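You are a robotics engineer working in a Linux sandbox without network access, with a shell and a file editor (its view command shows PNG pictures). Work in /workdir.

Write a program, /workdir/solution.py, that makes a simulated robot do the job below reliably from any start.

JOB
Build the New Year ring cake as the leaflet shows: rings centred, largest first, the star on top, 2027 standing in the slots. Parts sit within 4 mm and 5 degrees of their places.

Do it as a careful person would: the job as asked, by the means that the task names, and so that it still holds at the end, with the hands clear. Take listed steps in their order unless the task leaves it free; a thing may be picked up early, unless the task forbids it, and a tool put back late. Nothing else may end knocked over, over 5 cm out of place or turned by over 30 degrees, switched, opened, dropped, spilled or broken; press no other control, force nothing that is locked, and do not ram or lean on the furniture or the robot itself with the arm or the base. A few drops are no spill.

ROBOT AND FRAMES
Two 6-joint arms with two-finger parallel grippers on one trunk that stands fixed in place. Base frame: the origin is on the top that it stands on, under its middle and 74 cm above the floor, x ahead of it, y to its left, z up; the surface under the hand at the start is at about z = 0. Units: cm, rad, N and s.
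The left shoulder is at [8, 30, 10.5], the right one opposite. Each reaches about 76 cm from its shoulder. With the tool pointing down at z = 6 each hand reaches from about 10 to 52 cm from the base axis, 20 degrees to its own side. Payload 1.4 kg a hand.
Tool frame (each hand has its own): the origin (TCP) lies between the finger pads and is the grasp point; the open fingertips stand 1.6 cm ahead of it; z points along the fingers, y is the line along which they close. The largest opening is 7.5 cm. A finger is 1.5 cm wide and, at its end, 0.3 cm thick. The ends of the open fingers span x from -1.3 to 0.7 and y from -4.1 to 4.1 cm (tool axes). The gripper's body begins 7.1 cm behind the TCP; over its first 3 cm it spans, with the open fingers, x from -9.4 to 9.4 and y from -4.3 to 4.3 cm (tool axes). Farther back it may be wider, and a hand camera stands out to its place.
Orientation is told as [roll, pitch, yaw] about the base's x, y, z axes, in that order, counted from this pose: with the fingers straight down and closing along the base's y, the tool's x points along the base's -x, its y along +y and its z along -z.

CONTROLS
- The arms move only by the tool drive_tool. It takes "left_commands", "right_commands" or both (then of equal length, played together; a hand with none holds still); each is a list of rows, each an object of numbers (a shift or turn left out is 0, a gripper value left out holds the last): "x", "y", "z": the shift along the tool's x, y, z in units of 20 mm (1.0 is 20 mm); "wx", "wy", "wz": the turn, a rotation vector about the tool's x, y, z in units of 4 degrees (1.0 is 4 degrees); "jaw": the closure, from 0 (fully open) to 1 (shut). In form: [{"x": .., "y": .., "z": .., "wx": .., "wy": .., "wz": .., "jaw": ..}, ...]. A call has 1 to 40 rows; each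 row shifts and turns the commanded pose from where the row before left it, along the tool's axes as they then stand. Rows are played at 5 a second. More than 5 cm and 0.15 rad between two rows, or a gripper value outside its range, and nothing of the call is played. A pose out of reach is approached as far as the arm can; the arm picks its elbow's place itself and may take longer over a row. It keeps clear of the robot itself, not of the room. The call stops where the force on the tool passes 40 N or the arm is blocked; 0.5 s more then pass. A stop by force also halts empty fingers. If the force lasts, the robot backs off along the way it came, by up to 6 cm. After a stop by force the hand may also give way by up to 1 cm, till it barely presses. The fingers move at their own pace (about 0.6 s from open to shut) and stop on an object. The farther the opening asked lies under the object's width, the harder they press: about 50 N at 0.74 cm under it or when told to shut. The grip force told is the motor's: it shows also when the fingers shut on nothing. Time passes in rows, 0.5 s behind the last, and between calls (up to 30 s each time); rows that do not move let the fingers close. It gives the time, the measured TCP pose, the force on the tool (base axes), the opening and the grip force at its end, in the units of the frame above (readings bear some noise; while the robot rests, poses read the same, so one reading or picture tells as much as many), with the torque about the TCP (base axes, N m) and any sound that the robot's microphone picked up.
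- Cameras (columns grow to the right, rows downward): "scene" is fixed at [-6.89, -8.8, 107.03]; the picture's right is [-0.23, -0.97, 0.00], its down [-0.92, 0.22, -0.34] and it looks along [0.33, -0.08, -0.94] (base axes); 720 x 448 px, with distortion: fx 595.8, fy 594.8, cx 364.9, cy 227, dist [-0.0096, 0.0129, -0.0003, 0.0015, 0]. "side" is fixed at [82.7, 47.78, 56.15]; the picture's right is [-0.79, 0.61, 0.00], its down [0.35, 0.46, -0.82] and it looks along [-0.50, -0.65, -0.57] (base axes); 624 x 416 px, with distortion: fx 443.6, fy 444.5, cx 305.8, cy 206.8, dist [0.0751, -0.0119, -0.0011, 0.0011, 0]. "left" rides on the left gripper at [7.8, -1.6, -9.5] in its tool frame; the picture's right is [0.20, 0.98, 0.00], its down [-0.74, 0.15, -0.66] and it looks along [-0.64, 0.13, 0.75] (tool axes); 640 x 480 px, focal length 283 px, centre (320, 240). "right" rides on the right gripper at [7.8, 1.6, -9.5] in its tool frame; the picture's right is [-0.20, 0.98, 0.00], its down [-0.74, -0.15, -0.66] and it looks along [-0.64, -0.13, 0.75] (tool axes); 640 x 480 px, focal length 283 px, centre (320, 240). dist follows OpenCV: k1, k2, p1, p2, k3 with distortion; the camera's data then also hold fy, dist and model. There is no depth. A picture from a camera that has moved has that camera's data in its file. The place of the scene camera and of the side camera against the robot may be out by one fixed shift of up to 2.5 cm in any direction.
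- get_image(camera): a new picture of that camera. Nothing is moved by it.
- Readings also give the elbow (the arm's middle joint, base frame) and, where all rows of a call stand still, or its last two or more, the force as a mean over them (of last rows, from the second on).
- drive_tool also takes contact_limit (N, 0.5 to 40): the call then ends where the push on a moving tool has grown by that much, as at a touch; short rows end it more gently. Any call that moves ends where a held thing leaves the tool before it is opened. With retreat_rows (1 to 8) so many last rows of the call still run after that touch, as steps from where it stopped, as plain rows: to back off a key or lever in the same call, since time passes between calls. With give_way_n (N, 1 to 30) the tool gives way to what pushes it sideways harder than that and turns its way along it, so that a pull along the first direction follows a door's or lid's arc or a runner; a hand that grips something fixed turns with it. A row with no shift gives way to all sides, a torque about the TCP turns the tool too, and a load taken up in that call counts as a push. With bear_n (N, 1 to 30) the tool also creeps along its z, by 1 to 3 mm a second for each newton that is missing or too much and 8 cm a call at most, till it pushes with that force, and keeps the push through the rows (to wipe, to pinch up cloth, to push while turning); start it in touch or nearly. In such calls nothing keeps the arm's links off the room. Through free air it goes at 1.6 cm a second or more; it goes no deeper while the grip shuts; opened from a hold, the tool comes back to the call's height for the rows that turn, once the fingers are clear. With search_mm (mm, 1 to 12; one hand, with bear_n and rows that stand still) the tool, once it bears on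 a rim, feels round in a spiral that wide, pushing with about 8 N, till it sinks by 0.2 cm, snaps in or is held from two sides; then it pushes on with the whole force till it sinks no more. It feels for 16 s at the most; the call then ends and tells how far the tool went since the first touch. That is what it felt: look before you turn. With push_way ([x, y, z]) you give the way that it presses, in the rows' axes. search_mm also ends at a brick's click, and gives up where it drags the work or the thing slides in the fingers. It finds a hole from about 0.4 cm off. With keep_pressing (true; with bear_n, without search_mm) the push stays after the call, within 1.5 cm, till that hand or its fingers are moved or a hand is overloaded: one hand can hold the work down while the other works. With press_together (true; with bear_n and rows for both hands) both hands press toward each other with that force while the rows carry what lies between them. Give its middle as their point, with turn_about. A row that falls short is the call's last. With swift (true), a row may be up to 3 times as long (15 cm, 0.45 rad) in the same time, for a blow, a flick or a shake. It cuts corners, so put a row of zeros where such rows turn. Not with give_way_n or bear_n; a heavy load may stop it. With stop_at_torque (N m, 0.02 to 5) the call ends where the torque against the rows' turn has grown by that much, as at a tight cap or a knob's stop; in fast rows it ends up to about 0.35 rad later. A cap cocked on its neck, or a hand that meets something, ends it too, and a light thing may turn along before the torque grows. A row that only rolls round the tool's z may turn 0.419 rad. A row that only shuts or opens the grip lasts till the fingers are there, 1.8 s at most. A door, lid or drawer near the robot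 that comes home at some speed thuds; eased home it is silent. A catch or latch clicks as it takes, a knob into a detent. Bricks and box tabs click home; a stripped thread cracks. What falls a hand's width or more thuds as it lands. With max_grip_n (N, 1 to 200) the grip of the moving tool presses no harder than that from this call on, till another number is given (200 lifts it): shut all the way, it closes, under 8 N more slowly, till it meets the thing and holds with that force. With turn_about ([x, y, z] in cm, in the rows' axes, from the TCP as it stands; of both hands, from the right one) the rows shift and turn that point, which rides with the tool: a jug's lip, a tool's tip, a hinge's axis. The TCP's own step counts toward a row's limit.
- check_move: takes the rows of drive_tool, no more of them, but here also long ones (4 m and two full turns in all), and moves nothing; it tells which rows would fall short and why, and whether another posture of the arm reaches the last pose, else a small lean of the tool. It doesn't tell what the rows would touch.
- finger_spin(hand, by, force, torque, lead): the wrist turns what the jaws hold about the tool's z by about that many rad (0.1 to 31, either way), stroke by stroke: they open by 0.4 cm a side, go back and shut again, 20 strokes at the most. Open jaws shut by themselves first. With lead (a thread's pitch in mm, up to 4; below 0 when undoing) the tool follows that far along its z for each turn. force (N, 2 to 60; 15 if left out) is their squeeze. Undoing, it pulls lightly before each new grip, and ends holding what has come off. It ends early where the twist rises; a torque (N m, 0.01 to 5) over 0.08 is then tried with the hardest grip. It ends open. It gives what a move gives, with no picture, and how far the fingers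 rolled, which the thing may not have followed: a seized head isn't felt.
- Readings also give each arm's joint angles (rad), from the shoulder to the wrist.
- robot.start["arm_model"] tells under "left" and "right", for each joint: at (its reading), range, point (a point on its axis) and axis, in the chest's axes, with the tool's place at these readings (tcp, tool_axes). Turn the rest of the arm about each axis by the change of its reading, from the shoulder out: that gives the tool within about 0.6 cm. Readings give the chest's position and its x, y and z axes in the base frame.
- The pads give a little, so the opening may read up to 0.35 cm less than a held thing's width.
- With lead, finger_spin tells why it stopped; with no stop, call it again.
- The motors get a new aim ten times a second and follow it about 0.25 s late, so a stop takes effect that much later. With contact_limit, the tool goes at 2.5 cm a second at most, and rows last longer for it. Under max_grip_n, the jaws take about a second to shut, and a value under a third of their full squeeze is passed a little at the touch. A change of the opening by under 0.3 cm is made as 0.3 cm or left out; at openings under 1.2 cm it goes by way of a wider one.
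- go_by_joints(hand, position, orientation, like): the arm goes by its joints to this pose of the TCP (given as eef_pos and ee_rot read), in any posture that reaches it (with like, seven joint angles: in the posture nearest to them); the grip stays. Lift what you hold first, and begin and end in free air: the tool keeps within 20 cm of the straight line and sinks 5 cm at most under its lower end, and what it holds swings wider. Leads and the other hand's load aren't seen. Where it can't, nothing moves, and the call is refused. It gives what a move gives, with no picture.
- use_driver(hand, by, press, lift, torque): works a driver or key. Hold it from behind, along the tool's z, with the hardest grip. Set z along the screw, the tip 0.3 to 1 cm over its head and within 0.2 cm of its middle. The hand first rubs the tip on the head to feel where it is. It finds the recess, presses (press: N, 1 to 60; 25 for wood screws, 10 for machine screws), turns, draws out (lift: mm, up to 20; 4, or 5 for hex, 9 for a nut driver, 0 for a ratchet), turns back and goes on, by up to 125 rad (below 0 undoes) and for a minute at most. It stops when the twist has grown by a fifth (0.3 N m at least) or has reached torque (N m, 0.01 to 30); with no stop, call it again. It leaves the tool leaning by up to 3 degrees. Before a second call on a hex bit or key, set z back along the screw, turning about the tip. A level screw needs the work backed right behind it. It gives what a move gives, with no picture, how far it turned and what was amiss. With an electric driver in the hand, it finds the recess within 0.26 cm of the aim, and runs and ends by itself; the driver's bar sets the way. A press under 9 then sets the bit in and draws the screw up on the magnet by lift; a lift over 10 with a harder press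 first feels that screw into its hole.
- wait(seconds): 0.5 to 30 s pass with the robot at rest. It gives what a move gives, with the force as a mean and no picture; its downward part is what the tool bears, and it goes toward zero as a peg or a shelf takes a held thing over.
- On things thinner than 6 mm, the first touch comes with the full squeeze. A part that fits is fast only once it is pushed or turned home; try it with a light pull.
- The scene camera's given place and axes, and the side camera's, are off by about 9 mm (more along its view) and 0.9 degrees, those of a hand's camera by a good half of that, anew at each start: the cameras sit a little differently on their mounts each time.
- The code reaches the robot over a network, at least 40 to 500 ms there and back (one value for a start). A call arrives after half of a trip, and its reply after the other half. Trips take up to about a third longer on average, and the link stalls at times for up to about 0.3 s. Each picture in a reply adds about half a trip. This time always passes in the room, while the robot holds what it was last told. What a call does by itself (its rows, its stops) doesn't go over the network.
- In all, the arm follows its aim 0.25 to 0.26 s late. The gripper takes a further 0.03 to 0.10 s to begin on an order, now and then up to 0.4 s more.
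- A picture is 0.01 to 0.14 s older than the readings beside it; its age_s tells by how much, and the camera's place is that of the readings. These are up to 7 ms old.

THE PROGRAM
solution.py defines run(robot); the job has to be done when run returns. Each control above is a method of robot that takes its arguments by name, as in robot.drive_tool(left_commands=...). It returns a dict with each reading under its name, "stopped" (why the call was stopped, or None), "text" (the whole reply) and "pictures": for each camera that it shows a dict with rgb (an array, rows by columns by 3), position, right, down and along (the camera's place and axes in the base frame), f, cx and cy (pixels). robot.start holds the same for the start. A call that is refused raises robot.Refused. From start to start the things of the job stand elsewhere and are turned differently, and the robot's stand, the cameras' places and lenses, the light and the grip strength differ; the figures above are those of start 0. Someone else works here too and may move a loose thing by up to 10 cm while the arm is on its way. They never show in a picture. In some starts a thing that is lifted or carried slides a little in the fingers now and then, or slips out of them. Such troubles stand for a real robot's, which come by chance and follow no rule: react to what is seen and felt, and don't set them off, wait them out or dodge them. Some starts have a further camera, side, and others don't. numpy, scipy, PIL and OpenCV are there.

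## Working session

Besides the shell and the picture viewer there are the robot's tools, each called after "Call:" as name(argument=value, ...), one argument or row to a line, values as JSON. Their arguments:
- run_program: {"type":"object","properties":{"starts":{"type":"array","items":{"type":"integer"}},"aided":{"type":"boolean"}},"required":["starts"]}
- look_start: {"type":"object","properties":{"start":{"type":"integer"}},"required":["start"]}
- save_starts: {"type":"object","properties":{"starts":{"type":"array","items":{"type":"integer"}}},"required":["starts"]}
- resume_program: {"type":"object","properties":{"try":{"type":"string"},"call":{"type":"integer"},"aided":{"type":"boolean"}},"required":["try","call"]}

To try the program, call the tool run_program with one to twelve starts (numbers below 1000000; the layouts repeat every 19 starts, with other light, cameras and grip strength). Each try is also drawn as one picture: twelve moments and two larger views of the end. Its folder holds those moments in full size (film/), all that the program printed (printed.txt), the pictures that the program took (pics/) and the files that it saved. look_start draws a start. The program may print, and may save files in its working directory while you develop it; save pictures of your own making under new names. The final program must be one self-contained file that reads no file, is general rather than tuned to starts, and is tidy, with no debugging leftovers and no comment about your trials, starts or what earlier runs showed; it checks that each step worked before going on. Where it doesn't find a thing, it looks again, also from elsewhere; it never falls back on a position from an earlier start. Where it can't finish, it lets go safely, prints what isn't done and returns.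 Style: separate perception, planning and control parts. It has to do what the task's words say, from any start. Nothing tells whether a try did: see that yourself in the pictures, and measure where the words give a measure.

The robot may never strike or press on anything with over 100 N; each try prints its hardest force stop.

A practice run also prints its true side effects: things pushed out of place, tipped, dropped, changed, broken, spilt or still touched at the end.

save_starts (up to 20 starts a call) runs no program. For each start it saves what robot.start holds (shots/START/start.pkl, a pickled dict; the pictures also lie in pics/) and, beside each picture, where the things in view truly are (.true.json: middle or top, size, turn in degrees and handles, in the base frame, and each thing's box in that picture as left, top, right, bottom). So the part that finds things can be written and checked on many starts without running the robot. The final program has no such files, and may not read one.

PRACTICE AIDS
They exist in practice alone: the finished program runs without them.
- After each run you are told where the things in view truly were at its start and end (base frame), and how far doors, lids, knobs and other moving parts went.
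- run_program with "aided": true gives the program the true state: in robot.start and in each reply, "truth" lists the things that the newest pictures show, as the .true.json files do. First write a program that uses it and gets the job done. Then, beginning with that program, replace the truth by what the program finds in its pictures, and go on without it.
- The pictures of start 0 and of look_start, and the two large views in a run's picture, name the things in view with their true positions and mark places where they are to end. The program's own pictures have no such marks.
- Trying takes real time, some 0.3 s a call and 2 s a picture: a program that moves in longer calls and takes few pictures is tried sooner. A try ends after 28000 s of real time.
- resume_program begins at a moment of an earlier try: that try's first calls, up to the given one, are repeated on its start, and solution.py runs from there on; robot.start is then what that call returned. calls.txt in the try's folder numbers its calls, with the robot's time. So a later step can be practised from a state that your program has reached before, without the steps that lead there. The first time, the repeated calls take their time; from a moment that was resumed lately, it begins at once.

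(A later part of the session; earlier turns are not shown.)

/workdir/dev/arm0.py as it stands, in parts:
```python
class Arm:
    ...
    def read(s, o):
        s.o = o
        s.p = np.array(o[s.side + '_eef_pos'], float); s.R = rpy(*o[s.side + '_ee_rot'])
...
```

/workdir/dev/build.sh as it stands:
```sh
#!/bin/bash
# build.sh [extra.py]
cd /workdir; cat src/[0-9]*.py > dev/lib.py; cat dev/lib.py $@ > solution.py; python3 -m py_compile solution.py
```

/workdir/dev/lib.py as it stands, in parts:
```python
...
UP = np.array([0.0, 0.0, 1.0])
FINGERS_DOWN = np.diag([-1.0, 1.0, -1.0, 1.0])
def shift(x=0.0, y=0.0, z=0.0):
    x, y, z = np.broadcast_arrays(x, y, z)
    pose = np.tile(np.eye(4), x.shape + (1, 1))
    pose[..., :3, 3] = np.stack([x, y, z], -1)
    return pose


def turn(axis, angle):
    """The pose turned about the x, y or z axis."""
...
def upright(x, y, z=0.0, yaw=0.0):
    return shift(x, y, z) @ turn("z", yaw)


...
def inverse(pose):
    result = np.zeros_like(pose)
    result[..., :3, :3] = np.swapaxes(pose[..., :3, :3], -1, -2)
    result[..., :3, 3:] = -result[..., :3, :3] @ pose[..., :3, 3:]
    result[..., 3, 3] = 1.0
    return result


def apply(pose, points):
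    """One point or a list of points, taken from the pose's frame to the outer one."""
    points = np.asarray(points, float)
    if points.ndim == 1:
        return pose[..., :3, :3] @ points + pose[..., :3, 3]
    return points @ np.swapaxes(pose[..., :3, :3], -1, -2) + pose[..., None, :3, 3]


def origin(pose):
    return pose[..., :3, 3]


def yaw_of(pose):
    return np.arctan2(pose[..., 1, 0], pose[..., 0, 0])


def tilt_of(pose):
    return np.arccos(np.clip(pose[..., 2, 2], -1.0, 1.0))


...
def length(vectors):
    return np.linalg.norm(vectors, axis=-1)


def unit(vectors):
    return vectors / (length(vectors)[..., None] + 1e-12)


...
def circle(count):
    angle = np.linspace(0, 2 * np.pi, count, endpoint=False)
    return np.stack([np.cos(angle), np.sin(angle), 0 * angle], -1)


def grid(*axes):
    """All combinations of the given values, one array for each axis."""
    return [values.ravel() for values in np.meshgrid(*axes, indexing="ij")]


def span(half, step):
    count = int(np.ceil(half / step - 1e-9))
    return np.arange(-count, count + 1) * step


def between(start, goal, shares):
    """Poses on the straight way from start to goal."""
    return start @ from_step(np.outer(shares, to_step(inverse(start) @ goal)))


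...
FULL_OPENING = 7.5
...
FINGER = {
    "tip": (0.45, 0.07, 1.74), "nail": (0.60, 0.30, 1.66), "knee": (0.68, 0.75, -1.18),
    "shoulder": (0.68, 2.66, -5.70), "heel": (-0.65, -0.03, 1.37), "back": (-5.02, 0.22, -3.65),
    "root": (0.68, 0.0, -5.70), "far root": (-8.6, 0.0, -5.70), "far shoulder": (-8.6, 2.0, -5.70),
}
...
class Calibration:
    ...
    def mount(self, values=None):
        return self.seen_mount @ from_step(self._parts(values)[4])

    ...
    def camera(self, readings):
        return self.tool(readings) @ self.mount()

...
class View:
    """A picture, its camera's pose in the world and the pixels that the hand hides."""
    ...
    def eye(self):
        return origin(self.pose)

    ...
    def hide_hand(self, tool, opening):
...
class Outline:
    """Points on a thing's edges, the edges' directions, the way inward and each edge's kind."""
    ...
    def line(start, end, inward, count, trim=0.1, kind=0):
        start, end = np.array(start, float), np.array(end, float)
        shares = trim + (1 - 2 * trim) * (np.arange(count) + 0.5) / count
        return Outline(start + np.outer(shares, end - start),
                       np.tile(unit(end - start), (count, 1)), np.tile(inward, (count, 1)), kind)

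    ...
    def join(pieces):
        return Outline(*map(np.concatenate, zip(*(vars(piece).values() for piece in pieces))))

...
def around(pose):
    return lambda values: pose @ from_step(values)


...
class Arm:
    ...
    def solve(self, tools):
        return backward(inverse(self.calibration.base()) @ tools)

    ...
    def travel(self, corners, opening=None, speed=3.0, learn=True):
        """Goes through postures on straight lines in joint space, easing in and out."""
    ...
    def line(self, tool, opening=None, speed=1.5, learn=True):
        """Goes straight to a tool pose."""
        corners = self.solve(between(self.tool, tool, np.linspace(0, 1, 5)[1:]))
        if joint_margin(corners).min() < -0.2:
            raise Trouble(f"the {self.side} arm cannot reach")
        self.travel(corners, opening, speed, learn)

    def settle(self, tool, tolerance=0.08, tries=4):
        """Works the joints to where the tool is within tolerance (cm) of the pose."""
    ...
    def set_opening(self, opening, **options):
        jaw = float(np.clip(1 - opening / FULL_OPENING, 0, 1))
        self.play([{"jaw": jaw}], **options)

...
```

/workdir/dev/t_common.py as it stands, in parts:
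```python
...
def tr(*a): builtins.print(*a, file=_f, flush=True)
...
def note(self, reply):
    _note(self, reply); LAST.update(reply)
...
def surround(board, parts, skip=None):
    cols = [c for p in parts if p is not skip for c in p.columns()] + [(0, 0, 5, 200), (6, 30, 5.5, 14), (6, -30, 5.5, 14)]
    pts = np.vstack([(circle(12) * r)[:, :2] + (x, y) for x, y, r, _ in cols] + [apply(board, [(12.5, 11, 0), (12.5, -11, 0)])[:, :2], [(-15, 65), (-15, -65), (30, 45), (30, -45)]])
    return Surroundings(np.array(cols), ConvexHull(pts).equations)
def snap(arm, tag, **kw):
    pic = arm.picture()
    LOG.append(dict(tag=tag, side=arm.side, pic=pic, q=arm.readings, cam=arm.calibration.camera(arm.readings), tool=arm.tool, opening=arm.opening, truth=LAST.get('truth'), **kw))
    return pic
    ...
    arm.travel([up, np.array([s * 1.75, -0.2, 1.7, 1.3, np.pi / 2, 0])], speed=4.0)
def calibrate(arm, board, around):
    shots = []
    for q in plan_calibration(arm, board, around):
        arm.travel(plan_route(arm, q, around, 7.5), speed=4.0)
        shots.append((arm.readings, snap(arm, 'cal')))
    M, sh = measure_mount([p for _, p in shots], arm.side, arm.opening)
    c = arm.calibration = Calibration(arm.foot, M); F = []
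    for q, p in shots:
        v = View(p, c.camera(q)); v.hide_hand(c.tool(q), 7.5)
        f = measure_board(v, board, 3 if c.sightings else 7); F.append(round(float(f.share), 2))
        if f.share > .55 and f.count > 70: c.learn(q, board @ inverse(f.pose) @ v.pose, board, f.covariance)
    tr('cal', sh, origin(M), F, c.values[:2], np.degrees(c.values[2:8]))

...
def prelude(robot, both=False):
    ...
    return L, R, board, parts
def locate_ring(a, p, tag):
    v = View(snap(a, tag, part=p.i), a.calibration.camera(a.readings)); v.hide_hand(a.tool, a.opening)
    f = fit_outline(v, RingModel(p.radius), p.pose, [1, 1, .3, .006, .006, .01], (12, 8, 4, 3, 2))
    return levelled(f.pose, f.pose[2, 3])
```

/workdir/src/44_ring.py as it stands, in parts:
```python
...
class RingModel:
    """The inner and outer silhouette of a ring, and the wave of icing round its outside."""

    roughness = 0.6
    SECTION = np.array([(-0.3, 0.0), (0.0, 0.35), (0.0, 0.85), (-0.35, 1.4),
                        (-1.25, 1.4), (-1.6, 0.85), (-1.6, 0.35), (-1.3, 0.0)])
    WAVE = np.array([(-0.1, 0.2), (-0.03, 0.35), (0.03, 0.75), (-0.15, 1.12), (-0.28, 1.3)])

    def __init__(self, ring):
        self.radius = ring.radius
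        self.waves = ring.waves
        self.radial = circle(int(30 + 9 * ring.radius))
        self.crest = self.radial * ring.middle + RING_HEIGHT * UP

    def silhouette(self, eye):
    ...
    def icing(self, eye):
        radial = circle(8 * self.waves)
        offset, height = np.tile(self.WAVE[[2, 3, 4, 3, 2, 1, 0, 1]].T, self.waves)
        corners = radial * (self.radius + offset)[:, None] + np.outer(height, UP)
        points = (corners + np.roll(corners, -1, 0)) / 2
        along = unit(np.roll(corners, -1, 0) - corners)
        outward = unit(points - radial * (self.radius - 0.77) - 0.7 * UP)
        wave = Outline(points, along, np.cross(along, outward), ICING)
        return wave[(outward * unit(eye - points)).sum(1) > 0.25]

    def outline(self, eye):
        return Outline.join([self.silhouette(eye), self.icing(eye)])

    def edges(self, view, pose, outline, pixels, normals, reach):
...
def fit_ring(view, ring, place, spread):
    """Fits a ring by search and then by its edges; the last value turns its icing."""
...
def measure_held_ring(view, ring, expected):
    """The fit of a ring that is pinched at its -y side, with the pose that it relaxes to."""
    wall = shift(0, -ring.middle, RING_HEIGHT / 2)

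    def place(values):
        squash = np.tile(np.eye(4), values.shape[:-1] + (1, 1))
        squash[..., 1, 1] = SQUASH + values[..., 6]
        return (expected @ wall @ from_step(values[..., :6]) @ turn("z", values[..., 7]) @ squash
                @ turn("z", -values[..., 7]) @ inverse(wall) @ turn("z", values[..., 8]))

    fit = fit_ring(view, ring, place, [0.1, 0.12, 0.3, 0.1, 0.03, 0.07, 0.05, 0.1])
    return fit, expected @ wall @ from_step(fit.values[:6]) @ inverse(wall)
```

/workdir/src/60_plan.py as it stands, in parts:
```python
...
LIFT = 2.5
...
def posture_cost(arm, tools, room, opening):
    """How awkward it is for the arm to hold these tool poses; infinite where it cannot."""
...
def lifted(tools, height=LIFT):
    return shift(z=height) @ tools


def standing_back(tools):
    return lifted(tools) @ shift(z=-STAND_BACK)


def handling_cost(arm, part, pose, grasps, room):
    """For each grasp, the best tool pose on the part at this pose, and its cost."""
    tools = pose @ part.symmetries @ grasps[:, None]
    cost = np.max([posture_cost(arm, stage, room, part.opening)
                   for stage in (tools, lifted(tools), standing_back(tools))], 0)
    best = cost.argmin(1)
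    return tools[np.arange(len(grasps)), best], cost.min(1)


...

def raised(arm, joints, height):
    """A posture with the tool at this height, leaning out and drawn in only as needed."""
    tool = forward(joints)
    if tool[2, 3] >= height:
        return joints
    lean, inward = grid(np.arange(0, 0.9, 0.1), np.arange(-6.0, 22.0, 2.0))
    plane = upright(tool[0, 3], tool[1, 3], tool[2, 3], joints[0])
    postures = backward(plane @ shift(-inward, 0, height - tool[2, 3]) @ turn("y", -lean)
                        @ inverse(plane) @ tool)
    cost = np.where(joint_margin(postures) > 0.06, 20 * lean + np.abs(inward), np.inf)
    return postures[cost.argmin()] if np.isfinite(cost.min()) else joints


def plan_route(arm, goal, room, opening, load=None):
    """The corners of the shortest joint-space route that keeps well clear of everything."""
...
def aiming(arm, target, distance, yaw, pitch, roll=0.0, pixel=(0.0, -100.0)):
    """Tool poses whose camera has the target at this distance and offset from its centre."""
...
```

```bash
cd /workdir && cat > src/30_parts.py <<'E'
# ======================================================================================
# Models: the cake
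# ======================================================================================

BOARD_HALF = (12.5, 11.0)
BOARD_TOP = 1.0
DISC_RADIUS = 8.7
DISC_AHEAD = 2.5
DISC_TOP = 1.2
SLOT_AHEAD = -10.25
SLOT_SIDEWAYS = (7.35, 2.45, -2.45, -7.35)
TRAY_TOP = 0.4
RACK_FLOOR = 0.8
RING_COUNT = 10
RING_WALL = 1.5
RING_HEIGHT = 1.4
SQUASH = 0.87
PEG_LENGTH = 1.0


def pinching(y, ends, middle, yaws, pitches):
    """Tool poses that close level about (0, y): the fingers reach down to the height ends,
    and their pads are centred on that point at the height middle."""
    corners = np.array([FINGER[name] for name in ("knee", "nail", "tip", "heel", "back")])
    poses = []
    for yaw, pitch in itertools.product(yaws, pitches):
        leaning = turn("y", pitch) @ FINGERS_DOWN
        x, _, z = apply(leaning, corners).T
        lowest = z.argmin()
        edges = [np.interp(z[lowest] + middle - ends, z[side], x[side])
                 for side in (np.s_[lowest::-1], np.s_[lowest:])]
        poses.append(upright(0, y, ends, yaw) @ shift(-np.mean(edges), 0, -z[lowest]) @ leaning)
    return np.array(poses)


class Part:
    """A part of the cake. Its frame lies under its middle, with z up and x away from its face."""

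    name = ""
    symmetries = np.eye(4)[None]
    swing = 0.0

    def __init__(self):
        self.pose = None
        self.placed = False

    def swung(self, shares, squash=SQUASH):
        return shift(z=0.0 * np.asarray(shares))


class Ring(Part):
    """A soft ring. It bears so little squeeze that a large one, held by its wall, would sag
    out of the fingers; so that is swung up about its far side and carried hanging."""

    symmetries = turn("z", np.linspace(-np.pi, np.pi, 24, endpoint=False))

    def __init__(self, level):
        super().__init__()
        self.level = level
        self.radius = 8.0 - 0.6 * level
        self.middle = self.radius - RING_WALL / 2
        self.waves = 26 - 2 * level
        self.name = f"the {2 * self.radius:.1f} cm ring"
        by_wall = 2 * self.radius > FULL_OPENING - 1.0
        self.lever = self.middle if by_wall else 0.0
        self.width = RING_WALL if by_wall else 2 * self.radius
        self.opening = 3.0 if by_wall else FULL_OPENING
        self.squeeze = float(np.clip(0.36 * self.lever ** 2, 4.0, 7.9))
        self.swing = np.arccos(22.0 / max(self.lever ** 2, 22.0))
        self.spheres = np.c_[circle(12) * self.middle + 0.7 * UP, np.full(12, 0.8)]

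    def goal(self, board):
        return board @ shift(DISC_AHEAD, 0, DISC_TOP + self.level * RING_HEIGHT)

    def grasps(self):
        return pinching(-self.lever, 0.15, 0.6, (0.0, np.pi), np.arange(-0.7, 0.25, 0.1))

    def far_side(self, squash):
        return (self.middle + self.lever) * squash - self.lever

    def swung(self, shares, squash=SQUASH):
        pivot = shift(0, self.far_side(squash) + 0.4, 0.15)
        return pivot @ turn("x", -self.swing * np.asarray(shares)) @ inverse(pivot)

    def columns(self):
        x, y, z = origin(self.pose)
        return [(x, y, self.radius, z + RING_HEIGHT + self.radius * np.sin(tilt_of(self.pose)))]


class Star(Part):
    name = "the star"
    symmetries = turn("z", np.array([0.0, np.pi]))
    width = 4.4
    opening = 6.0
    spheres = np.array([(0, 0, 0.9, 0.9), (0, 0, 1.7, 1.5), (0, 0, 4.6, 2.3)])

    def goal(self, board):
        return board @ shift(DISC_AHEAD, 0, DISC_TOP + RING_COUNT * RING_HEIGHT - PEG_LENGTH)

    def grasps(self):
        return pinching(0, 4.4, 5.3, (0.0,), np.arange(-0.8, 0.15, 0.1))

    def columns(self):
        return [(x, y, radius, z + radius) for (x, y, z), radius
                in zip(apply(self.pose, self.spheres[:, :3]), self.spheres[:, 3])]


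class Figure(Part):
    width = 0.8
    opening = 3.0
    spheres = np.array([(0, y, z, 0.7) for y in (-1.1, 1.1) for z in (0.7, 3.0, 5.2)])

    def __init__(self, digit, slot):
        super().__init__()
        self.digit = digit
        self.slot = slot
        self.name = f"the figure {digit} for slot {slot + 1}"

    def goal(self, board):
        return board @ shift(SLOT_AHEAD, SLOT_SIDEWAYS[self.slot], BOARD_TOP)

    def grasps(self):
        return pinching(0, 4.2, 5.4, (-np.pi / 2, np.pi / 2), np.arange(-0.4, 0.35, 0.1))

    columns = Star.columns


E
python3 - <<'E'
import re
s=open('/workdir/src/44_ring.py').read()
a=s.index('    SECTION =');b=s.index('    def __init__')
s=s[:a]+'''    SECTION = np.array([(-0.15, 0.0), (-0.01, 0.2), (0.0, 0.8), (-0.45, 1.4),
                        (-1.18, 1.4), (-1.52, 0.82), (-1.5, 0.22), (-1.32, 0.0)])
    WAVE = np.array([(0.01, 0.28), (0.06, 0.47), (0.01, 0.83), (-0.2, 1.21), (-0.33, 1.35)])

'''+s[b:]
s=s.replace("        self.radius = ring.radius\n","        self.radius = ring.radius\n        self.middle = ring.middle\n")
s=s.replace("radial * (self.radius - 0.77) - 0.7 * UP","radial * self.middle - 0.6 * UP")
s=s.replace('''        return Outline.join([self.silhouette(eye), self.icing(eye)])
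''','''        outline = Outline.join([self.silhouette(eye), self.icing(eye)])
        rays = outline.points + np.multiply.outer(np.arange(0.8, 2 * self.radius, 0.5),
                                                  unit(eye - outline.points))
        covered = np.hypot(length(rays[..., :2]) - self.middle, rays[..., 2] - 0.68) < 0.64
        return outline[~covered.any(0)]
''')
s=s.replace('"""The fit of a ring that is pinched at its -y side, with the pose that it relaxes to."""','"""The fit of a ring that is squashed in the fingers, and the pose that it relaxes to."""')
s=s.replace("wall = shift(0, -ring.middle, RING_HEIGHT / 2)","pinch = shift(0, -ring.lever, RING_HEIGHT / 2)").replace("@ wall @","@ pinch @").replace("inverse(wall)","inverse(pinch)")
open('/workdir/src/44_ring.py','w').write(s)

s=open('/workdir/src/60_plan.py').read()
a=s.index('def handling_cost');b=s.index('def raised')
s=s[:a]+'''def handling_cost(arm, part, poses, grasps, room):
    """For each grasp and pose of the part, what it costs to take it up or set it down."""
    tools = poses @ grasps[:, None]
    stages = [tools, lifted(tools), standing_back(tools)]
    if part.swing:
        stages += [lifted(poses @ part.swung(share) @ grasps[:, None], height)
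                   for share, height in ((0.5, 0.0), (1.0, LIFT))]
    return np.max([posture_cost(arm, stage, room, part.opening) for stage in stages], 0)


@dataclass
class Transfer:
    """How an arm takes a part: the tool's pose on it, and the part's pose at both ends."""

    arm: "Arm"
    grasp: np.ndarray
    start: np.ndarray
    goal: np.ndarray
    cost: float


def plan_transfer(arm, part, goal, room):
    grasps = part.grasps()
    starts, goals = part.pose @ part.symmetries, goal @ part.symmetries
    take, put = (handling_cost(arm, part, poses, grasps, room) for poses in (starts, goals))
    rolls = [np.nan_to_num(arm.solve(poses @ grasps[:, None]))[..., 5] for poses in (starts, goals)]
    cost = (take[:, :, None] + put[:, None]
            + part.swing * (rolls[0][:, :, None] - rolls[1][:, None]) ** 2
            + 8 * tilt_of(grasps @ FINGERS_DOWN)[:, None, None] ** 2)
    grasp, start, end = np.unravel_index(cost.argmin(), cost.shape)
    return Transfer(arm, grasps[grasp], starts[start], goals[end], cost.min())


def plan_view(arm, target, distance, room):
    """A posture whose camera looks down on the target as steeply as may be."""
    tools = aiming(arm, target, *grid((distance, distance + 4.0), span(2.4, 0.2),
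                                      np.arange(-0.6, 0.7, 0.1), span(0.6, 0.2)))
    slant = np.arccos(unit(origin(tools @ arm.calibration.mount()) - target)[:, 2])
    cost = posture_cost(arm, tools, room, FULL_OPENING) + 10 * slant ** 2
    return arm.solve(tools[cost.argmin()])


'''+s[b:]
open('/workdir/src/60_plan.py','w').write(s)
E
cat > dev/t8.py <<'E'
def main(robot):
    L, a, board, parts = prelude(robot)
    c0 = origin(parts[0].goal(board))
    def tp(p): t = LAST['truth'][p.i]; return '%s T%d z%.1f' % (np.array(t['centre'][:2]) - c0[:2], t['tilt'], t['centre'][2] - .7)
    def V(tag):
        v = View(snap(a, tag, part=p.i), a.calibration.camera(a.readings)); v.hide_hand(a.tool, a.opening); return v
    for i, p in enumerate(parts[:10]):
        p.pose = shift(*LAST['truth'][p.i]['centre'][:2], .4)
        t = plan_transfer(a, p, p.goal(board), surround(board, parts, p)); G, A, B = t.grasp, t.start, t.goal
        tr('ring', i, 'cost %.1f pitch %.1f swing %d' % (t.cost, tilt_of(G @ FINGERS_DOWN), np.degrees(p.swing)), 'yaws', np.degrees([yaw_of(A), yaw_of(B), yaw_of(G @ FINGERS_DOWN)]))
        if not np.isfinite(t.cost): break
        a.travel(plan_route(a, a.solve(standing_back(A @ G)), surround(board, parts), p.opening), opening=p.opening)
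        f = fit_ring(V('before'), p, around(A), [1, 1, .3, .02, .02]); A[:3, 3] = origin(f.pose)
        a.line(lifted(A @ G, 2.0)); a.settle(lifted(A @ G, 2.0), .15)
        f2 = fit_ring(V('near'), p, around(A), [.3, .3, .2, .02, .02]); A[:3, 3] = origin(f2.pose); T = A @ G
        tr('    seen', '%.2f %.2f' % (f.share, f2.share), f.values[:3], f2.values[:3])
        a.line(T, learn=False); a.settle(T, .12, 2)
        def st(tag, *x): tr('   ', tag, '%.2f/%-2.0f' % (a.opening, LAST['right_grip_force']), tp(p), '| lower', tp(parts[i - 1]) if i else '', *x)
        def held(tag):
            f, P = measure_held_ring(V(tag), p, a.tool @ inverse(G))
            st(tag, '| fit %.2f/%d s %.2f roll %.0f' % (f.share, f.count, SQUASH + f.values[6], np.degrees(f.values[3])), 'err', apply(P, .7 * UP) - LAST['truth'][p.i]['centre'])
            v = f.values; pinch = shift(0, -p.lever, .7)
            flat = inverse(pinch @ upright(*v[:3], v[5]) @ inverse(pinch)) @ G
            return inverse(P) @ a.tool, flat, SQUASH + v[6]
        try:
            a.set_opening(0, max_grip_n=p.squeeze); a.note(robot.wait(seconds=1.5))
            g, flat, s = held('shut'); A = a.tool @ inverse(flat)
            sh = np.linspace(0, 1, 7)[1:]
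            if p.swing: a.travel(list(a.solve(A @ p.swung(sh, s) @ flat)), speed=2.0)
            a.line(lifted(A @ p.swung(1, s) @ flat)); g, flat, s = held('up')
            def d(): return (p.middle + .6 - p.far_side(s) - .4) if i and p.swing else 0
            over = lifted(B @ shift(0, d(), 0) @ p.swung(1, s) @ g, 2)
            load = np.c_[apply(inverse(g), p.spheres[:, :3]), p.spheres[:, 3]]
            a.travel(plan_route(a, a.solve(over), surround(board, parts, p), 1.2, load), speed=2.5); g, flat, s = held('over')
            if p.swing:
                sh = np.linspace(1, 0, 7)
                a.travel(list(a.solve(lifted(B @ shift(0, d(), 0) @ p.swung(sh, s) @ between(flat, g, sh), .1))), speed=1.5); g, flat, s = held('down')
                h = .1
            else: h = .3; flat = g
            T = lifted(B @ flat, h); a.line(T, learn=False); a.settle(T, .1, 3)
            for k in range(3):
                g, flat, s = held('hover')
                if not p.swing: flat = g
                T = lifted(B @ flat, h)
                if length((origin(T) - origin(a.tool))[:2]) < .1: break
                a.settle(T, .08, 3)
            a.settle(lifted(B @ flat, -.2), .1, 1); held('low')
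        except Trouble as e: tr(e); break
        a.set_opening(min(p.width + 1.0, 7.5)); st('open')
        T = a.tool; a.line(lifted(T)); a.line(standing_back(T)); f = fit_ring(V('placed'), p, around(p.goal(board)), [.4, .4, .1, .01, .01])
        p.pose = p.goal(board)
        a.travel(plan_route(a, plan_view(a, origin(p.pose), 13 + 1.3 * p.radius, surround(board, parts)), surround(board, parts), 3.0))
        f2 = fit_ring(V('above'), p, around(p.goal(board)), [.4, .4, .1, .01, .01])
        tr('    checks %.2f %s %.2f %s' % (f.share, origin(f.pose) - origin(p.pose), f2.share, origin(f2.pose) - origin(p.pose)))
        tr('   stack', ' | '.join(tp(q) for q in parts[:i + 1]))
E
python3 - <<'E'
s=open('/workdir/dev/t_common.py').read()
s=s.replace("board, around)","board, room)").replace("q, around,","q, room,")
s=s[:s.index('def locate_ring')]
open('/workdir/dev/t_common.py','w').write(s)
E
dev/build.sh dev/t_common.py dev/t8.py
```

```text
(no output)
```

Call:
run_program(
  starts=[5],
  aided=true,
)

```text
start 5: the program ran to its end; ended at 533 s after 361 calls; force stops 0; side effects: rc ring4 broken; rc ring6 broken; picture: runs/014_start5/film.png
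truly, at the start (base frame, cm): slate cake board middle [41.5, -21.0, 1.0], turned -90.0 degrees; almond ring middle [29.1, 12.5, 1.1], turned -88.0 degrees; almond ring middle [41.9, -58.0, 1.1], turned -96.0 degrees; almond ring middle [45.8, 1.5, 1.1], turned -88.0 degrees; almond ring middle [29.8, -44.1, 1.1], turned -96.0 degrees; almond ring middle [22.8, -58.2, 1.1], turned -96.0 degrees; almond ring middle [48.3, 16.4, 1.1], turned -88.0 degrees; almond ring middle [29.1, 12.5, 1.1], turned -88.0 degrees; almond ring middle [41.9, -58.0, 1.1], turned -96.0 degrees; almond ring middle [45.8, 1.5, 1.1], turned -88.0 degrees; almond ring middle [29.8, -44.1, 1.1], turned -96.0 degrees; chocolate star topper middle [25.9, -2.6, 3.9], turned -88.0 degrees; chocolate figure two middle [21.8, -18.6, 3.7], turned -86.0 degrees; chocolate figure zero middle [22.5, -30.6, 3.7], turned -86.0 degrees; chocolate figure two middle [22.1, -24.5, 3.7], turned -86.0 degrees; chocolate figure seven middle [21.4, -12.7, 3.7], turned -86.0 degrees
truly, at the end (base frame, cm): slate cake board middle [41.5, -21.0, 1.0], turned -90.0 degrees; almond ring middle [44.8, -21.1, 1.9], turned -154.0 degrees; almond ring middle [43.7, -20.9, 3.2], turned -71.0 degrees; almond ring middle [43.7, -20.8, 4.6], turned -121.0 degrees; almond ring middle [44.0, -20.8, 6.0], turned -50.0 degrees; almond ring middle [44.6, -21.0, 7.4], turned -24.0 degrees; almond ring middle [44.7, -21.6, 8.8], turned -160.0 degrees; almond ring middle [44.7, -21.0, 2.5], turned 158.0 degrees; almond ring middle [41.8, -14.0, 4.8], turned -38.0 degrees; almond ring middle [44.5, -22.7, 5.3], turned 123.0 degrees; almond ring middle [42.2, -17.2, 3.8], turned -133.0 degrees; chocolate star topper middle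 [25.9, -2.7, 3.9], turned -88.0 degrees; chocolate figure two middle [21.8, -18.6, 3.7], turned -86.0 degrees; chocolate figure zero middle [22.5, -30.6, 3.7], turned -86.0 degrees; chocolate figure two middle [22.1, -24.5, 3.7], turned -86.0 degrees; chocolate figure seven middle [21.4, -12.7, 3.7], turned -86.0 degrees
```

```bash
cd /workdir && cat runs/014_start5/trace.txt
```

```text
cal 0.9893617021276596 [ 8.16  1.02 -9.51] [1.0, 0.85, 0.93, 0.91, 0.99, 0.88, 1.0, 0.87, 0.95] [0.32 0.28] [ 0.01  0.07  0.46  0.7   0.45 -3.15]
ring 0 cost 2.5 pitch 0.3 swing 65 yaws [-135.  150.  180.]
    seen 0.93 0.84 [-0.05 -0.28  0.22] [-0.04  0.29  0.13]
    shut 1.22/6  [-14.2  34.2] T0 z0.5 | lower  | fit 0.76/153 s 0.86 roll -0 err [0.   0.05 0.26]
    up 1.19/4  [-11.3  31.5] T64 z7.4 | lower  | fit 0.73/147 s 0.86 roll 0 err [0.01 0.07 0.33]
    over 1.19/4  [-2.2 -3.4] T65 z7.7 | lower  | fit 0.84/169 s 0.85 roll 1 err [-0.2  -0.03 -0.17]
    down 1.16/4  [ 0.  -0.1] T0 z1.2 | lower  | fit 0.39/78 s 0.88 roll -3 err [-0.84  0.51  0.01]
    hover 1.16/4  [ 1.  -0.2] T0 z1.2 | lower  | fit 0.83/166 s 0.89 roll 0 err [-0.05 -0.21 -0.22]
    hover 1.13/5  [0. 0.] T0 z1.3 | lower  | fit 0.41/81 s 0.87 roll -4 err [-0.71  0.4   0.05]
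    low 1.13/4  [ 0.7 -0.2] T0 z1.2 | lower  | fit 0.80/162 s 0.87 roll 0 err [-0.05 -0.1  -0.25]
    open 2.54/0  [ 0.7 -0.2] T0 z1.2 | lower 
    checks 0.73 [ 0.64 -0.15 -0.03] 0.67 [ 0.71 -0.22 -0.02]
   stack [ 0.7 -0.2] T0 z1.2
ring 1 cost 4.5 pitch 0.3 swing 60 yaws [135. 165. 180.]
    seen 0.91 0.89 [ 0.01  0.32 -0.07] [ 0.08 -0.21 -0.03]
    shut 1.22/5  [ -2.3 -36.7] T0 z0.4 | lower [ 0.7 -0.2] T0 z1.2 | fit 0.78/152 s 0.86 roll 0 err [-0.16  0.05 -0.01]
    up 1.19/4  [ -4.7 -38.5] T62 z6.5 | lower [ 0.7 -0.2] T0 z1.2 | fit 0.83/161 s 0.87 roll -1 err [-0.07 -0.02  0.12]
    over 1.19/4  [-1.6 -5.1] T60 z8.5 | lower [ 0.7 -0.2] T0 z1.2 | fit 0.81/157 s 0.85 roll -1 err [-0.19  0.16 -0.13]
    down 1.16/5  [-0.6 -2.1] T1 z2.6 | lower [ 0.7 -0.2] T0 z1.2 | fit 0.47/95 s 0.85 roll -0 err [-0.01  0.07 -0.36]
    hover 1.13/4  [-0.1  0. ] T5 z2.5 | lower [ 0.7 -0.2] T0 z1.2 | fit 0.59/116 s 0.86 roll -3 err [-0.05 -0.06 -0.12]
    hover 1.13/4  [-0.1  0.1] T5 z2.5 | lower [ 0.8 -0.1] T0 z1.2 | fit 0.63/125 s 0.86 roll -3 err [ 0.04 -0.15 -0.21]
    low 1.16/4  [-0.1  0. ] T4 z2.5 | lower [ 0.8 -0.1] T0 z1.2 | fit 0.65/128 s 0.87 roll -1 err [-0.    0.05 -0.27]
    open 2.46/0  [-0.3  0.1] T0 z2.6 | lower [ 0.8 -0.1] T0 z1.2
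    checks 0.61 [-0.36  0.13 -0.07] 0.69 [-0.32  0.09 -0.08]
   stack [ 0.8 -0.1] T0 z1.2 | [-0.3  0.1] T0 z2.6
ring 2 cost 2.2 pitch 0.3 swing 53 yaws [-150. -180.  180.]
    seen 0.92 0.88 [-0.08 -0.15  0.03] [ 0.1  -0.03  0.  ]
    shut 1.30/4  [ 1.6 22.7] T0 z0.4 | lower [-0.3  0.1] T0 z2.6 | fit 0.82/150 s 0.87 roll 0 err [-0.09  0.04  0.14]
    up 1.24/4  [ 2.5 20.7] T54 z6.7 | lower [-0.3  0.1] T0 z2.6 | fit 0.71/131 s 0.86 roll -1 err [0.08 0.01 0.05]
    over 1.24/4  [-0.1 -4.2] T53 z9.4 | lower [-0.3  0.1] T0 z2.6 | fit 0.76/140 s 0.84 roll -1 err [-0.13 -0.01 -0.07]
    down 1.24/3  [ 0.1 -2. ] T0 z4.0 | lower [-0.3  0.1] T0 z2.6 | fit 0.49/91 s 0.87 roll 1 err [-0.01  0.05 -0.14]
    hover 1.24/4  [-0.1  0. ] T1 z4.0 | lower [-0.3  0.1] T0 z2.6 | fit 0.46/85 s 0.87 roll -3 err [ 0.   -0.02 -0.41]
    low 1.24/4  [-0.1  0. ] T1 z4.0 | lower [-0.3  0.1] T0 z2.6 | fit 0.41/75 s 0.86 roll -4 err [ 0.02  0.   -0.55]
    open 2.54/0  [-0.1  0. ] T0 z4.0 | lower [-0.3  0.1] T0 z2.6
    checks 0.62 [-0.17 -0.   -0.06] 0.61 [-0.13  0.01 -0.08]
   stack [ 0.8 -0.1] T0 z1.2 | [-0.3  0.1] T0 z2.6 | [-0.1  0. ] T0 z4.0
ring 3 cost 1.6 pitch 0.2 swing 42 yaws [ 135. -180.  180.]
    seen 0.91 0.91 [ 0.01  0.32 -0.14] [ 0.11 -0.06 -0.  ]
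    shut 1.24/6  [-14.4 -23.1] T1 z0.5 | lower [-0.1  0. ] T0 z4.0 | fit 0.81/136 s 0.84 roll 1 err [-0.23 -0.07 -0.24]
    up 1.22/5  [-15.7 -24.2] T43 z5.2 | lower [-0.1  0. ] T0 z4.0 | fit 0.83/139 s 0.85 roll -1 err [ 0.12  0.08 -0.13]
    over 1.22/5  [ 0.  -3.4] T42 z10.0 | lower [-0.1  0. ] T0 z4.0 | fit 0.77/128 s 0.83 roll -1 err [-0.2   0.17 -0.11]
    down 1.22/5  [ 0.2 -1.9] T0 z5.5 | lower [-0.1  0. ] T0 z4.0 | fit 0.60/99 s 0.84 roll -0 err [-0.01  0.07 -0.2 ]
    hover 1.19/4  [-0.1  0.1] T3 z5.6 | lower [-0.3  0.2] T0 z4.0 | fit 0.52/88 s 0.85 roll -4 err [-0.05  0.04 -0.29]
    hover 1.22/5  [0.  0.1] T3 z5.5 | lower [-0.3  0.2] T0 z4.0 | fit 0.78/134 s 0.85 roll -2 err [-0.01 -0.15 -0.19]
    low 1.19/5  [0.2 0.1] T0 z5.4 | lower [-0.3  0.2] T0 z4.0 | fit 0.52/88 s 0.85 roll -1 err [-0.08  0.03 -0.37]
    open 2.51/0  [0.2 0.1] T0 z5.4 | lower [-0.3  0.2] T0 z4.0
    checks 0.66 [ 0.1   0.15 -0.07] 0.63 [ 0.16  0.11 -0.11]
   stack [ 0.8 -0.1] T0 z1.2 | [-0.3  0.1] T0 z2.6 | [-0.3  0.2] T0 z4.0 | [0.2 0.1] T0 z5.4
ring 4 cost 1.6 pitch 0.2 swing 20 yaws [ 120. -165.  180.]
    seen 0.89 0.90 [-0.    0.43  0.06] [ 0.1  -0.12 -0.04]
    shut 1.03/35 [-21.2 -37.3] T0 z0.4 | lower [0.2 0.1] T0 z5.4 | fit 0.91/139 s 0.76 roll 0 err [-0.35  0.01  0.04]
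    up 1.05/7  [-21.8 -37.2] T20 z3.7 | lower [0.2 0.1] T0 z5.4 | fit 0.84/128 s 0.77 roll 2 err [-0.24 -0.06  0.07]
    over 1.05/7  [ 0.7 -2.6] T21 z9.8 | lower [0.2 0.1] T0 z5.4 | fit 0.66/101 s 0.78 roll 1 err [-0.09  0.19 -0.28]
    down 1.05/6  [ 0.7 -1.9] T2 z6.9 | lower [0.2 0.1] T0 z5.4 | fit 0.73/112 s 0.78 roll 1 err [-0.08 -0.03 -0.13]
    hover 1.05/6  [0.1 0.2] T2 z7.1 | lower [0.2 0.1] T0 z5.4 | fit 0.70/107 s 0.77 roll 1 err [-0.07 -0.18 -0.11]
    low 1.05/7  [0.2 0.2] T0 z6.8 | lower [0.2 0.1] T0 z5.4 | fit 0.67/104 s 0.78 roll -1 err [ 0.02 -0.04 -0.25]
    open 2.46/0  [0.6 0.2] T3 z6.8 | lower [0.  0.3] T0 z5.4
    checks 0.20 [-0.67  0.43 -0.05] 0.33 [ 0.6   0.28 -0.03]
   stack [ 0.8 -0.1] T0 z1.2 | [-0.3  0.1] T0 z2.6 | [-0.3  0.2] T0 z4.0 | [0.  0.2] T0 z5.4 | [0.6 0.2] T0 z6.8
ring 5 cost 8.3 pitch 0.7 swing 0 yaws [ -90. -165.  180.]
    seen 0.86 0.81 [-0.31 -0.1   0.08] [0.15 0.17 0.08]
    shut 1.32/4  [ 4.1 37.5] T1 z0.5 | lower [0.6 0.2] T0 z6.8 | fit 0.84/120 s 0.89 roll -0 err [0.21 0.26 0.02]
    up 1.32/4  [ 4.  37.3] T0 z2.3 | lower [0.6 0.2] T0 z6.8 | fit 0.76/110 s 0.87 roll -0 err [0.19 0.13 0.14]
    over 1.32/4  [-0.2  0.3] T1 z10.0 | lower [0.6 0.2] T0 z6.8 | fit 0.86/124 s 0.88 roll 0 err [ 0.16 -0.18 -0.24]
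    hover 1.32/4  [-0.2  0. ] T1 z8.3 | lower [0.6 0.2] T0 z6.8 | fit 0.65/93 s 0.85 roll -0 err [-0.27 -0.13 -0.11]
    hover 1.32/4  [0.  0.2] T0 z8.4 | lower [0.6 0.2] T0 z6.8 | fit 0.67/96 s 0.85 roll -0 err [-0.1  -0.24 -0.11]
    hover 1.32/4  [0.3 0.2] T1 z8.7 | lower [0.6 0.2] T0 z6.8 | fit 0.82/118 s 0.86 roll -0 err [-0.03 -0.08 -0.18]
    low 1.32/4  [0.2 0.2] T0 z8.1 | lower [0.6 0.2] T0 z6.7 | fit 0.69/99 s 0.86 roll -1 err [-0.23 -0.22 -0.14]
    open 2.54/0  [0.2 0.2] T0 z8.2 | lower [0.6 0.2] T0 z6.8
    checks 0.66 [ 0.12  0.18 -0.12] 0.69 [ 0.15  0.2  -0.18]
   stack [ 0.8 -0.1] T0 z1.2 | [-0.3  0.1] T0 z2.6 | [-0.3  0.2] T0 z4.0 | [0.  0.3] T0 z5.4 | [0.6 0.2] T0 z6.8 | [0.2 0.2] T0 z8.2
ring 6 cost 1.9 pitch 0.3 swing 0 yaws [45.  0.  0.]
    seen 0.91 0.88 [0.07 0.15 0.15] [ 0.   -0.15  0.05]
    shut 0.78/24 [-14.8  33.5] T0 z0.4 | lower [0.2 0.2] T0 z8.2 | fit 0.92/121 s 0.62 roll 1 err [-0.17 -0.04  0.3 ]
    up 0.65/8  [-14.8  33.4] T1 z2.5 | lower [0.2 0.2] T0 z8.2 | fit 0.06/9 s 0.85 roll -1 err [-0.18  0.13 -0.09]
    over 0.65/8  [0.  0.1] T1 z11.5 | lower [0.2 0.2] T0 z8.2 | fit 0.17/23 s 0.73 roll -7 err [ 0.08 -0.21 -0.64]
    hover 0.65/8  [0.  0.2] T6 z10.6 | lower [0.2 0.2] T0 z8.2 | fit 0.22/29 s 0.75 roll -13 err [ 0.27 -0.2  -0.73]
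    hover 0.65/8  [-0.2  0.1] T12 z10.6 | lower [0.2 0.2] T0 z8.2 | fit 0.15/21 s 0.74 roll -10 err [ 0.11 -0.13 -0.7 ]
    hover 0.65/8  [0.  0.1] T10 z10.7 | lower [0.2 0.2] T0 z8.2 | fit 0.17/23 s 0.78 roll -9 err [ 0.15  0.08 -0.86]
    low 0.65/7  [ 0.  -0.1] T8 z10.3 | lower [0.2 0.2] T0 z8.2 | fit 0.21/29 s 0.76 roll -5 err [-0.04 -0.07 -0.59]
    open 2.46/0  [0.  0.2] T21 z9.4 | lower [0.2 0.2] T0 z8.2
    checks 0.24 [-1.34 -0.4   0.06] 0.23 [ 0.86 -0.08  0.08]
   stack [ 0.8 -0.1] T0 z1.2 | [-0.3  0.1] T0 z2.6 | [-0.3  0.2] T0 z4.0 | [0.  0.2] T0 z5.4 | [0.6 0.2] T0 z6.8 | [0.2 0.2] T0 z8.2 | [0.1 0. ] T113 z8.7
ring 7 cost 9.7 pitch 0.3 swing 0 yaws [-150. -150.  180.]
    seen 0.90 0.90 [ 0.34  0.08 -0.14] [-0.   -0.04  0.05]
    shut 1.40/3  [ -2.2 -36.9] T0 z0.4 | lower [0.1 0. ] T113 z8.7 | fit 0.91/107 s 0.88 roll 2 err [-0.25 -0.15  0.05]
    up 1.30/4  [ -2.3 -36.9] T1 z2.5 | lower [0.1 0. ] T113 z8.7 | fit 0.89/104 s 0.85 roll 1 err [-0.22 -0.09  0.01]
    over 1.30/4  [0.2 0.4] T1 z12.9 | lower [0.1 0. ] T114 z8.7 | fit 0.51/61 s 0.84 roll 5 err [-0.09 -0.09  0.04]
    hover 1.32/6  [0.  0.5] T19 z12.5 | lower [ 0.5 -0.9] T128 z8.7 | fit 0.14/17 s 0.89 roll 2 err [-0.22 -0.49 -1.77]
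    low 1.32/6  [0.1 0.8] T23 z12.3 | lower [ 0.5 -1. ] T132 z8.8 | fit 0.16/21 s 0.91 roll -0 err [-0.34 -0.64 -1.85]
    open 2.51/0  [0.  1.9] T38 z11.5 | lower [ 0.9 -1.6] T141 z8.9
    checks 0.18 [-0.07  0.57 -0.02] 0.14 [0.97 0.02 0.01]
   stack [ 0.8 -0.1] T0 z1.2 | [-0.3  0.1] T0 z2.5 | [-0.3  0.2] T0 z3.9 | [0.  0.2] T0 z5.3 | [0.6 0.1] T4 z6.7 | [ 0.5 -0.8] T4 z8.1 | [ 0.8 -1.7] T139 z8.9 | [-1.1  2.7] T48 z10.6
ring 8 cost 2.4 pitch 0.4 swing 0 yaws [30. 15.  0.]
    seen 0.88 0.84 [ 0.07  0.09 -0.02] [-0.02 -0.01  0.02]
    shut 5.37/5  [ 1.7 22.6] T0 z0.4 | lower [-1.1  2.7] T48 z10.6 | fit 0.77/98 s 0.86 roll 1 err [ 0.15  0.12 -0.1 ]
    up 5.37/4  [ 1.8 22.7] T0 z2.9 | lower [-1.1  2.7] T48 z10.6 | fit 0.77/98 s 0.87 roll 0 err [ 0.29  0.06 -0.11]
    over 5.37/5  [-0.1  0.3] T2 z14.4 | lower [-1.1  2.7] T48 z10.6 | fit 0.63/80 s 0.86 roll 0 err [ 0.18 -0.14 -0.32]
    hover 5.37/5  [0.1 0.1] T0 z13.1 | lower [-2.2  7.1] T68 z4.1 | fit 0.75/94 s 0.86 roll 1 err [ 0.17 -0.11 -0.29]
    hover 5.37/5  [-0.1  0.1] T1 z12.9 | lower [-2.2  7.1] T68 z4.1 | fit 0.73/92 s 0.86 roll 1 err [ 0.2  -0.08 -0.27]
    low 5.37/5  [-0.1  0. ] T1 z12.4 | lower [-2.2  7.1] T68 z4.1 | fit 0.65/82 s 0.86 roll 0 err [ 0.07  0.04 -0.21]
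    open 7.37/0  [ 0.5 -1.7] T105 z4.5 | lower [-2.2  7.1] T68 z4.1
    checks 0.06 [1.12 0.49 0.07] 0.28 [ 1.17 -0.14  0.02]
   stack [ 0.8 -0.1] T0 z1.2 | [-0.3  0.1] T0 z2.5 | [-0.3  0.2] T0 z3.9 | [0.  0.2] T0 z5.3 | [0.6 0. ] T0 z6.7 | [ 0.7 -0.7] T0 z8.1 | [0.7 0. ] T115 z1.8 | [-2.2  7. ] T68 z4.1 | [ 0.5 -1.6] T104 z4.6
ring 9 cost 3.8 pitch 0.4 swing 0 yaws [ 0. 15.  0.]
    seen 0.75 0.82 [-0.26 -0.21 -0.13] [-0.09  0.08  0.07]
    shut 4.40/4  [-14.2 -23.1] T0 z0.4 | lower [ 0.5 -1.6] T104 z4.6 | fit 0.83/88 s 0.85 roll -0 err [-0.4  -0.07 -0.07]
    up 4.40/5  [-14.3 -23.1] T0 z2.5 | lower [ 0.5 -1.6] T104 z4.6 | fit 0.87/92 s 0.84 roll -0 err [-0.34 -0.07 -0.06]
    over 4.40/4  [0.2 0.2] T0 z15.6 | lower [ 0.5 -1.6] T104 z4.6 | fit 0.68/73 s 0.84 roll -0 err [-0.2  -0.   -0.01]
    hover 4.40/4  [0.2 0.1] T1 z14.1 | lower [ 0.5 -1.6] T104 z4.6 | fit 0.71/75 s 0.84 roll -1 err [-0.22 -0.09 -0.04]
    low 4.40/4  [0.3 0.2] T0 z13.1 | lower [ 0.5 -1.6] T104 z4.6 | fit 0.69/72 s 0.85 roll -1 err [-0.16 -0.14 -0.11]
    open 6.18/0  [-1.8  3.8] T85 z3.0 | lower [ 0.5 -1.7] T108 z4.6
    checks 0.12 [-0.09  1.11  0.03] 0.22 [-0.55  0.35 -0.03]
   stack [ 0.8 -0.1] T0 z1.2 | [-0.3  0.1] T0 z2.5 | [-0.3  0.2] T0 z3.9 | [0.  0.2] T0 z5.3 | [0.6 0. ] T0 z6.7 | [ 0.7 -0.6] T0 z8.1 | [0.7 0. ] T115 z1.8 | [-2.2  7. ] T68 z4.1 | [ 0.5 -1.7] T108 z4.6 | [-1.8  3.8] T84 z3.1
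```

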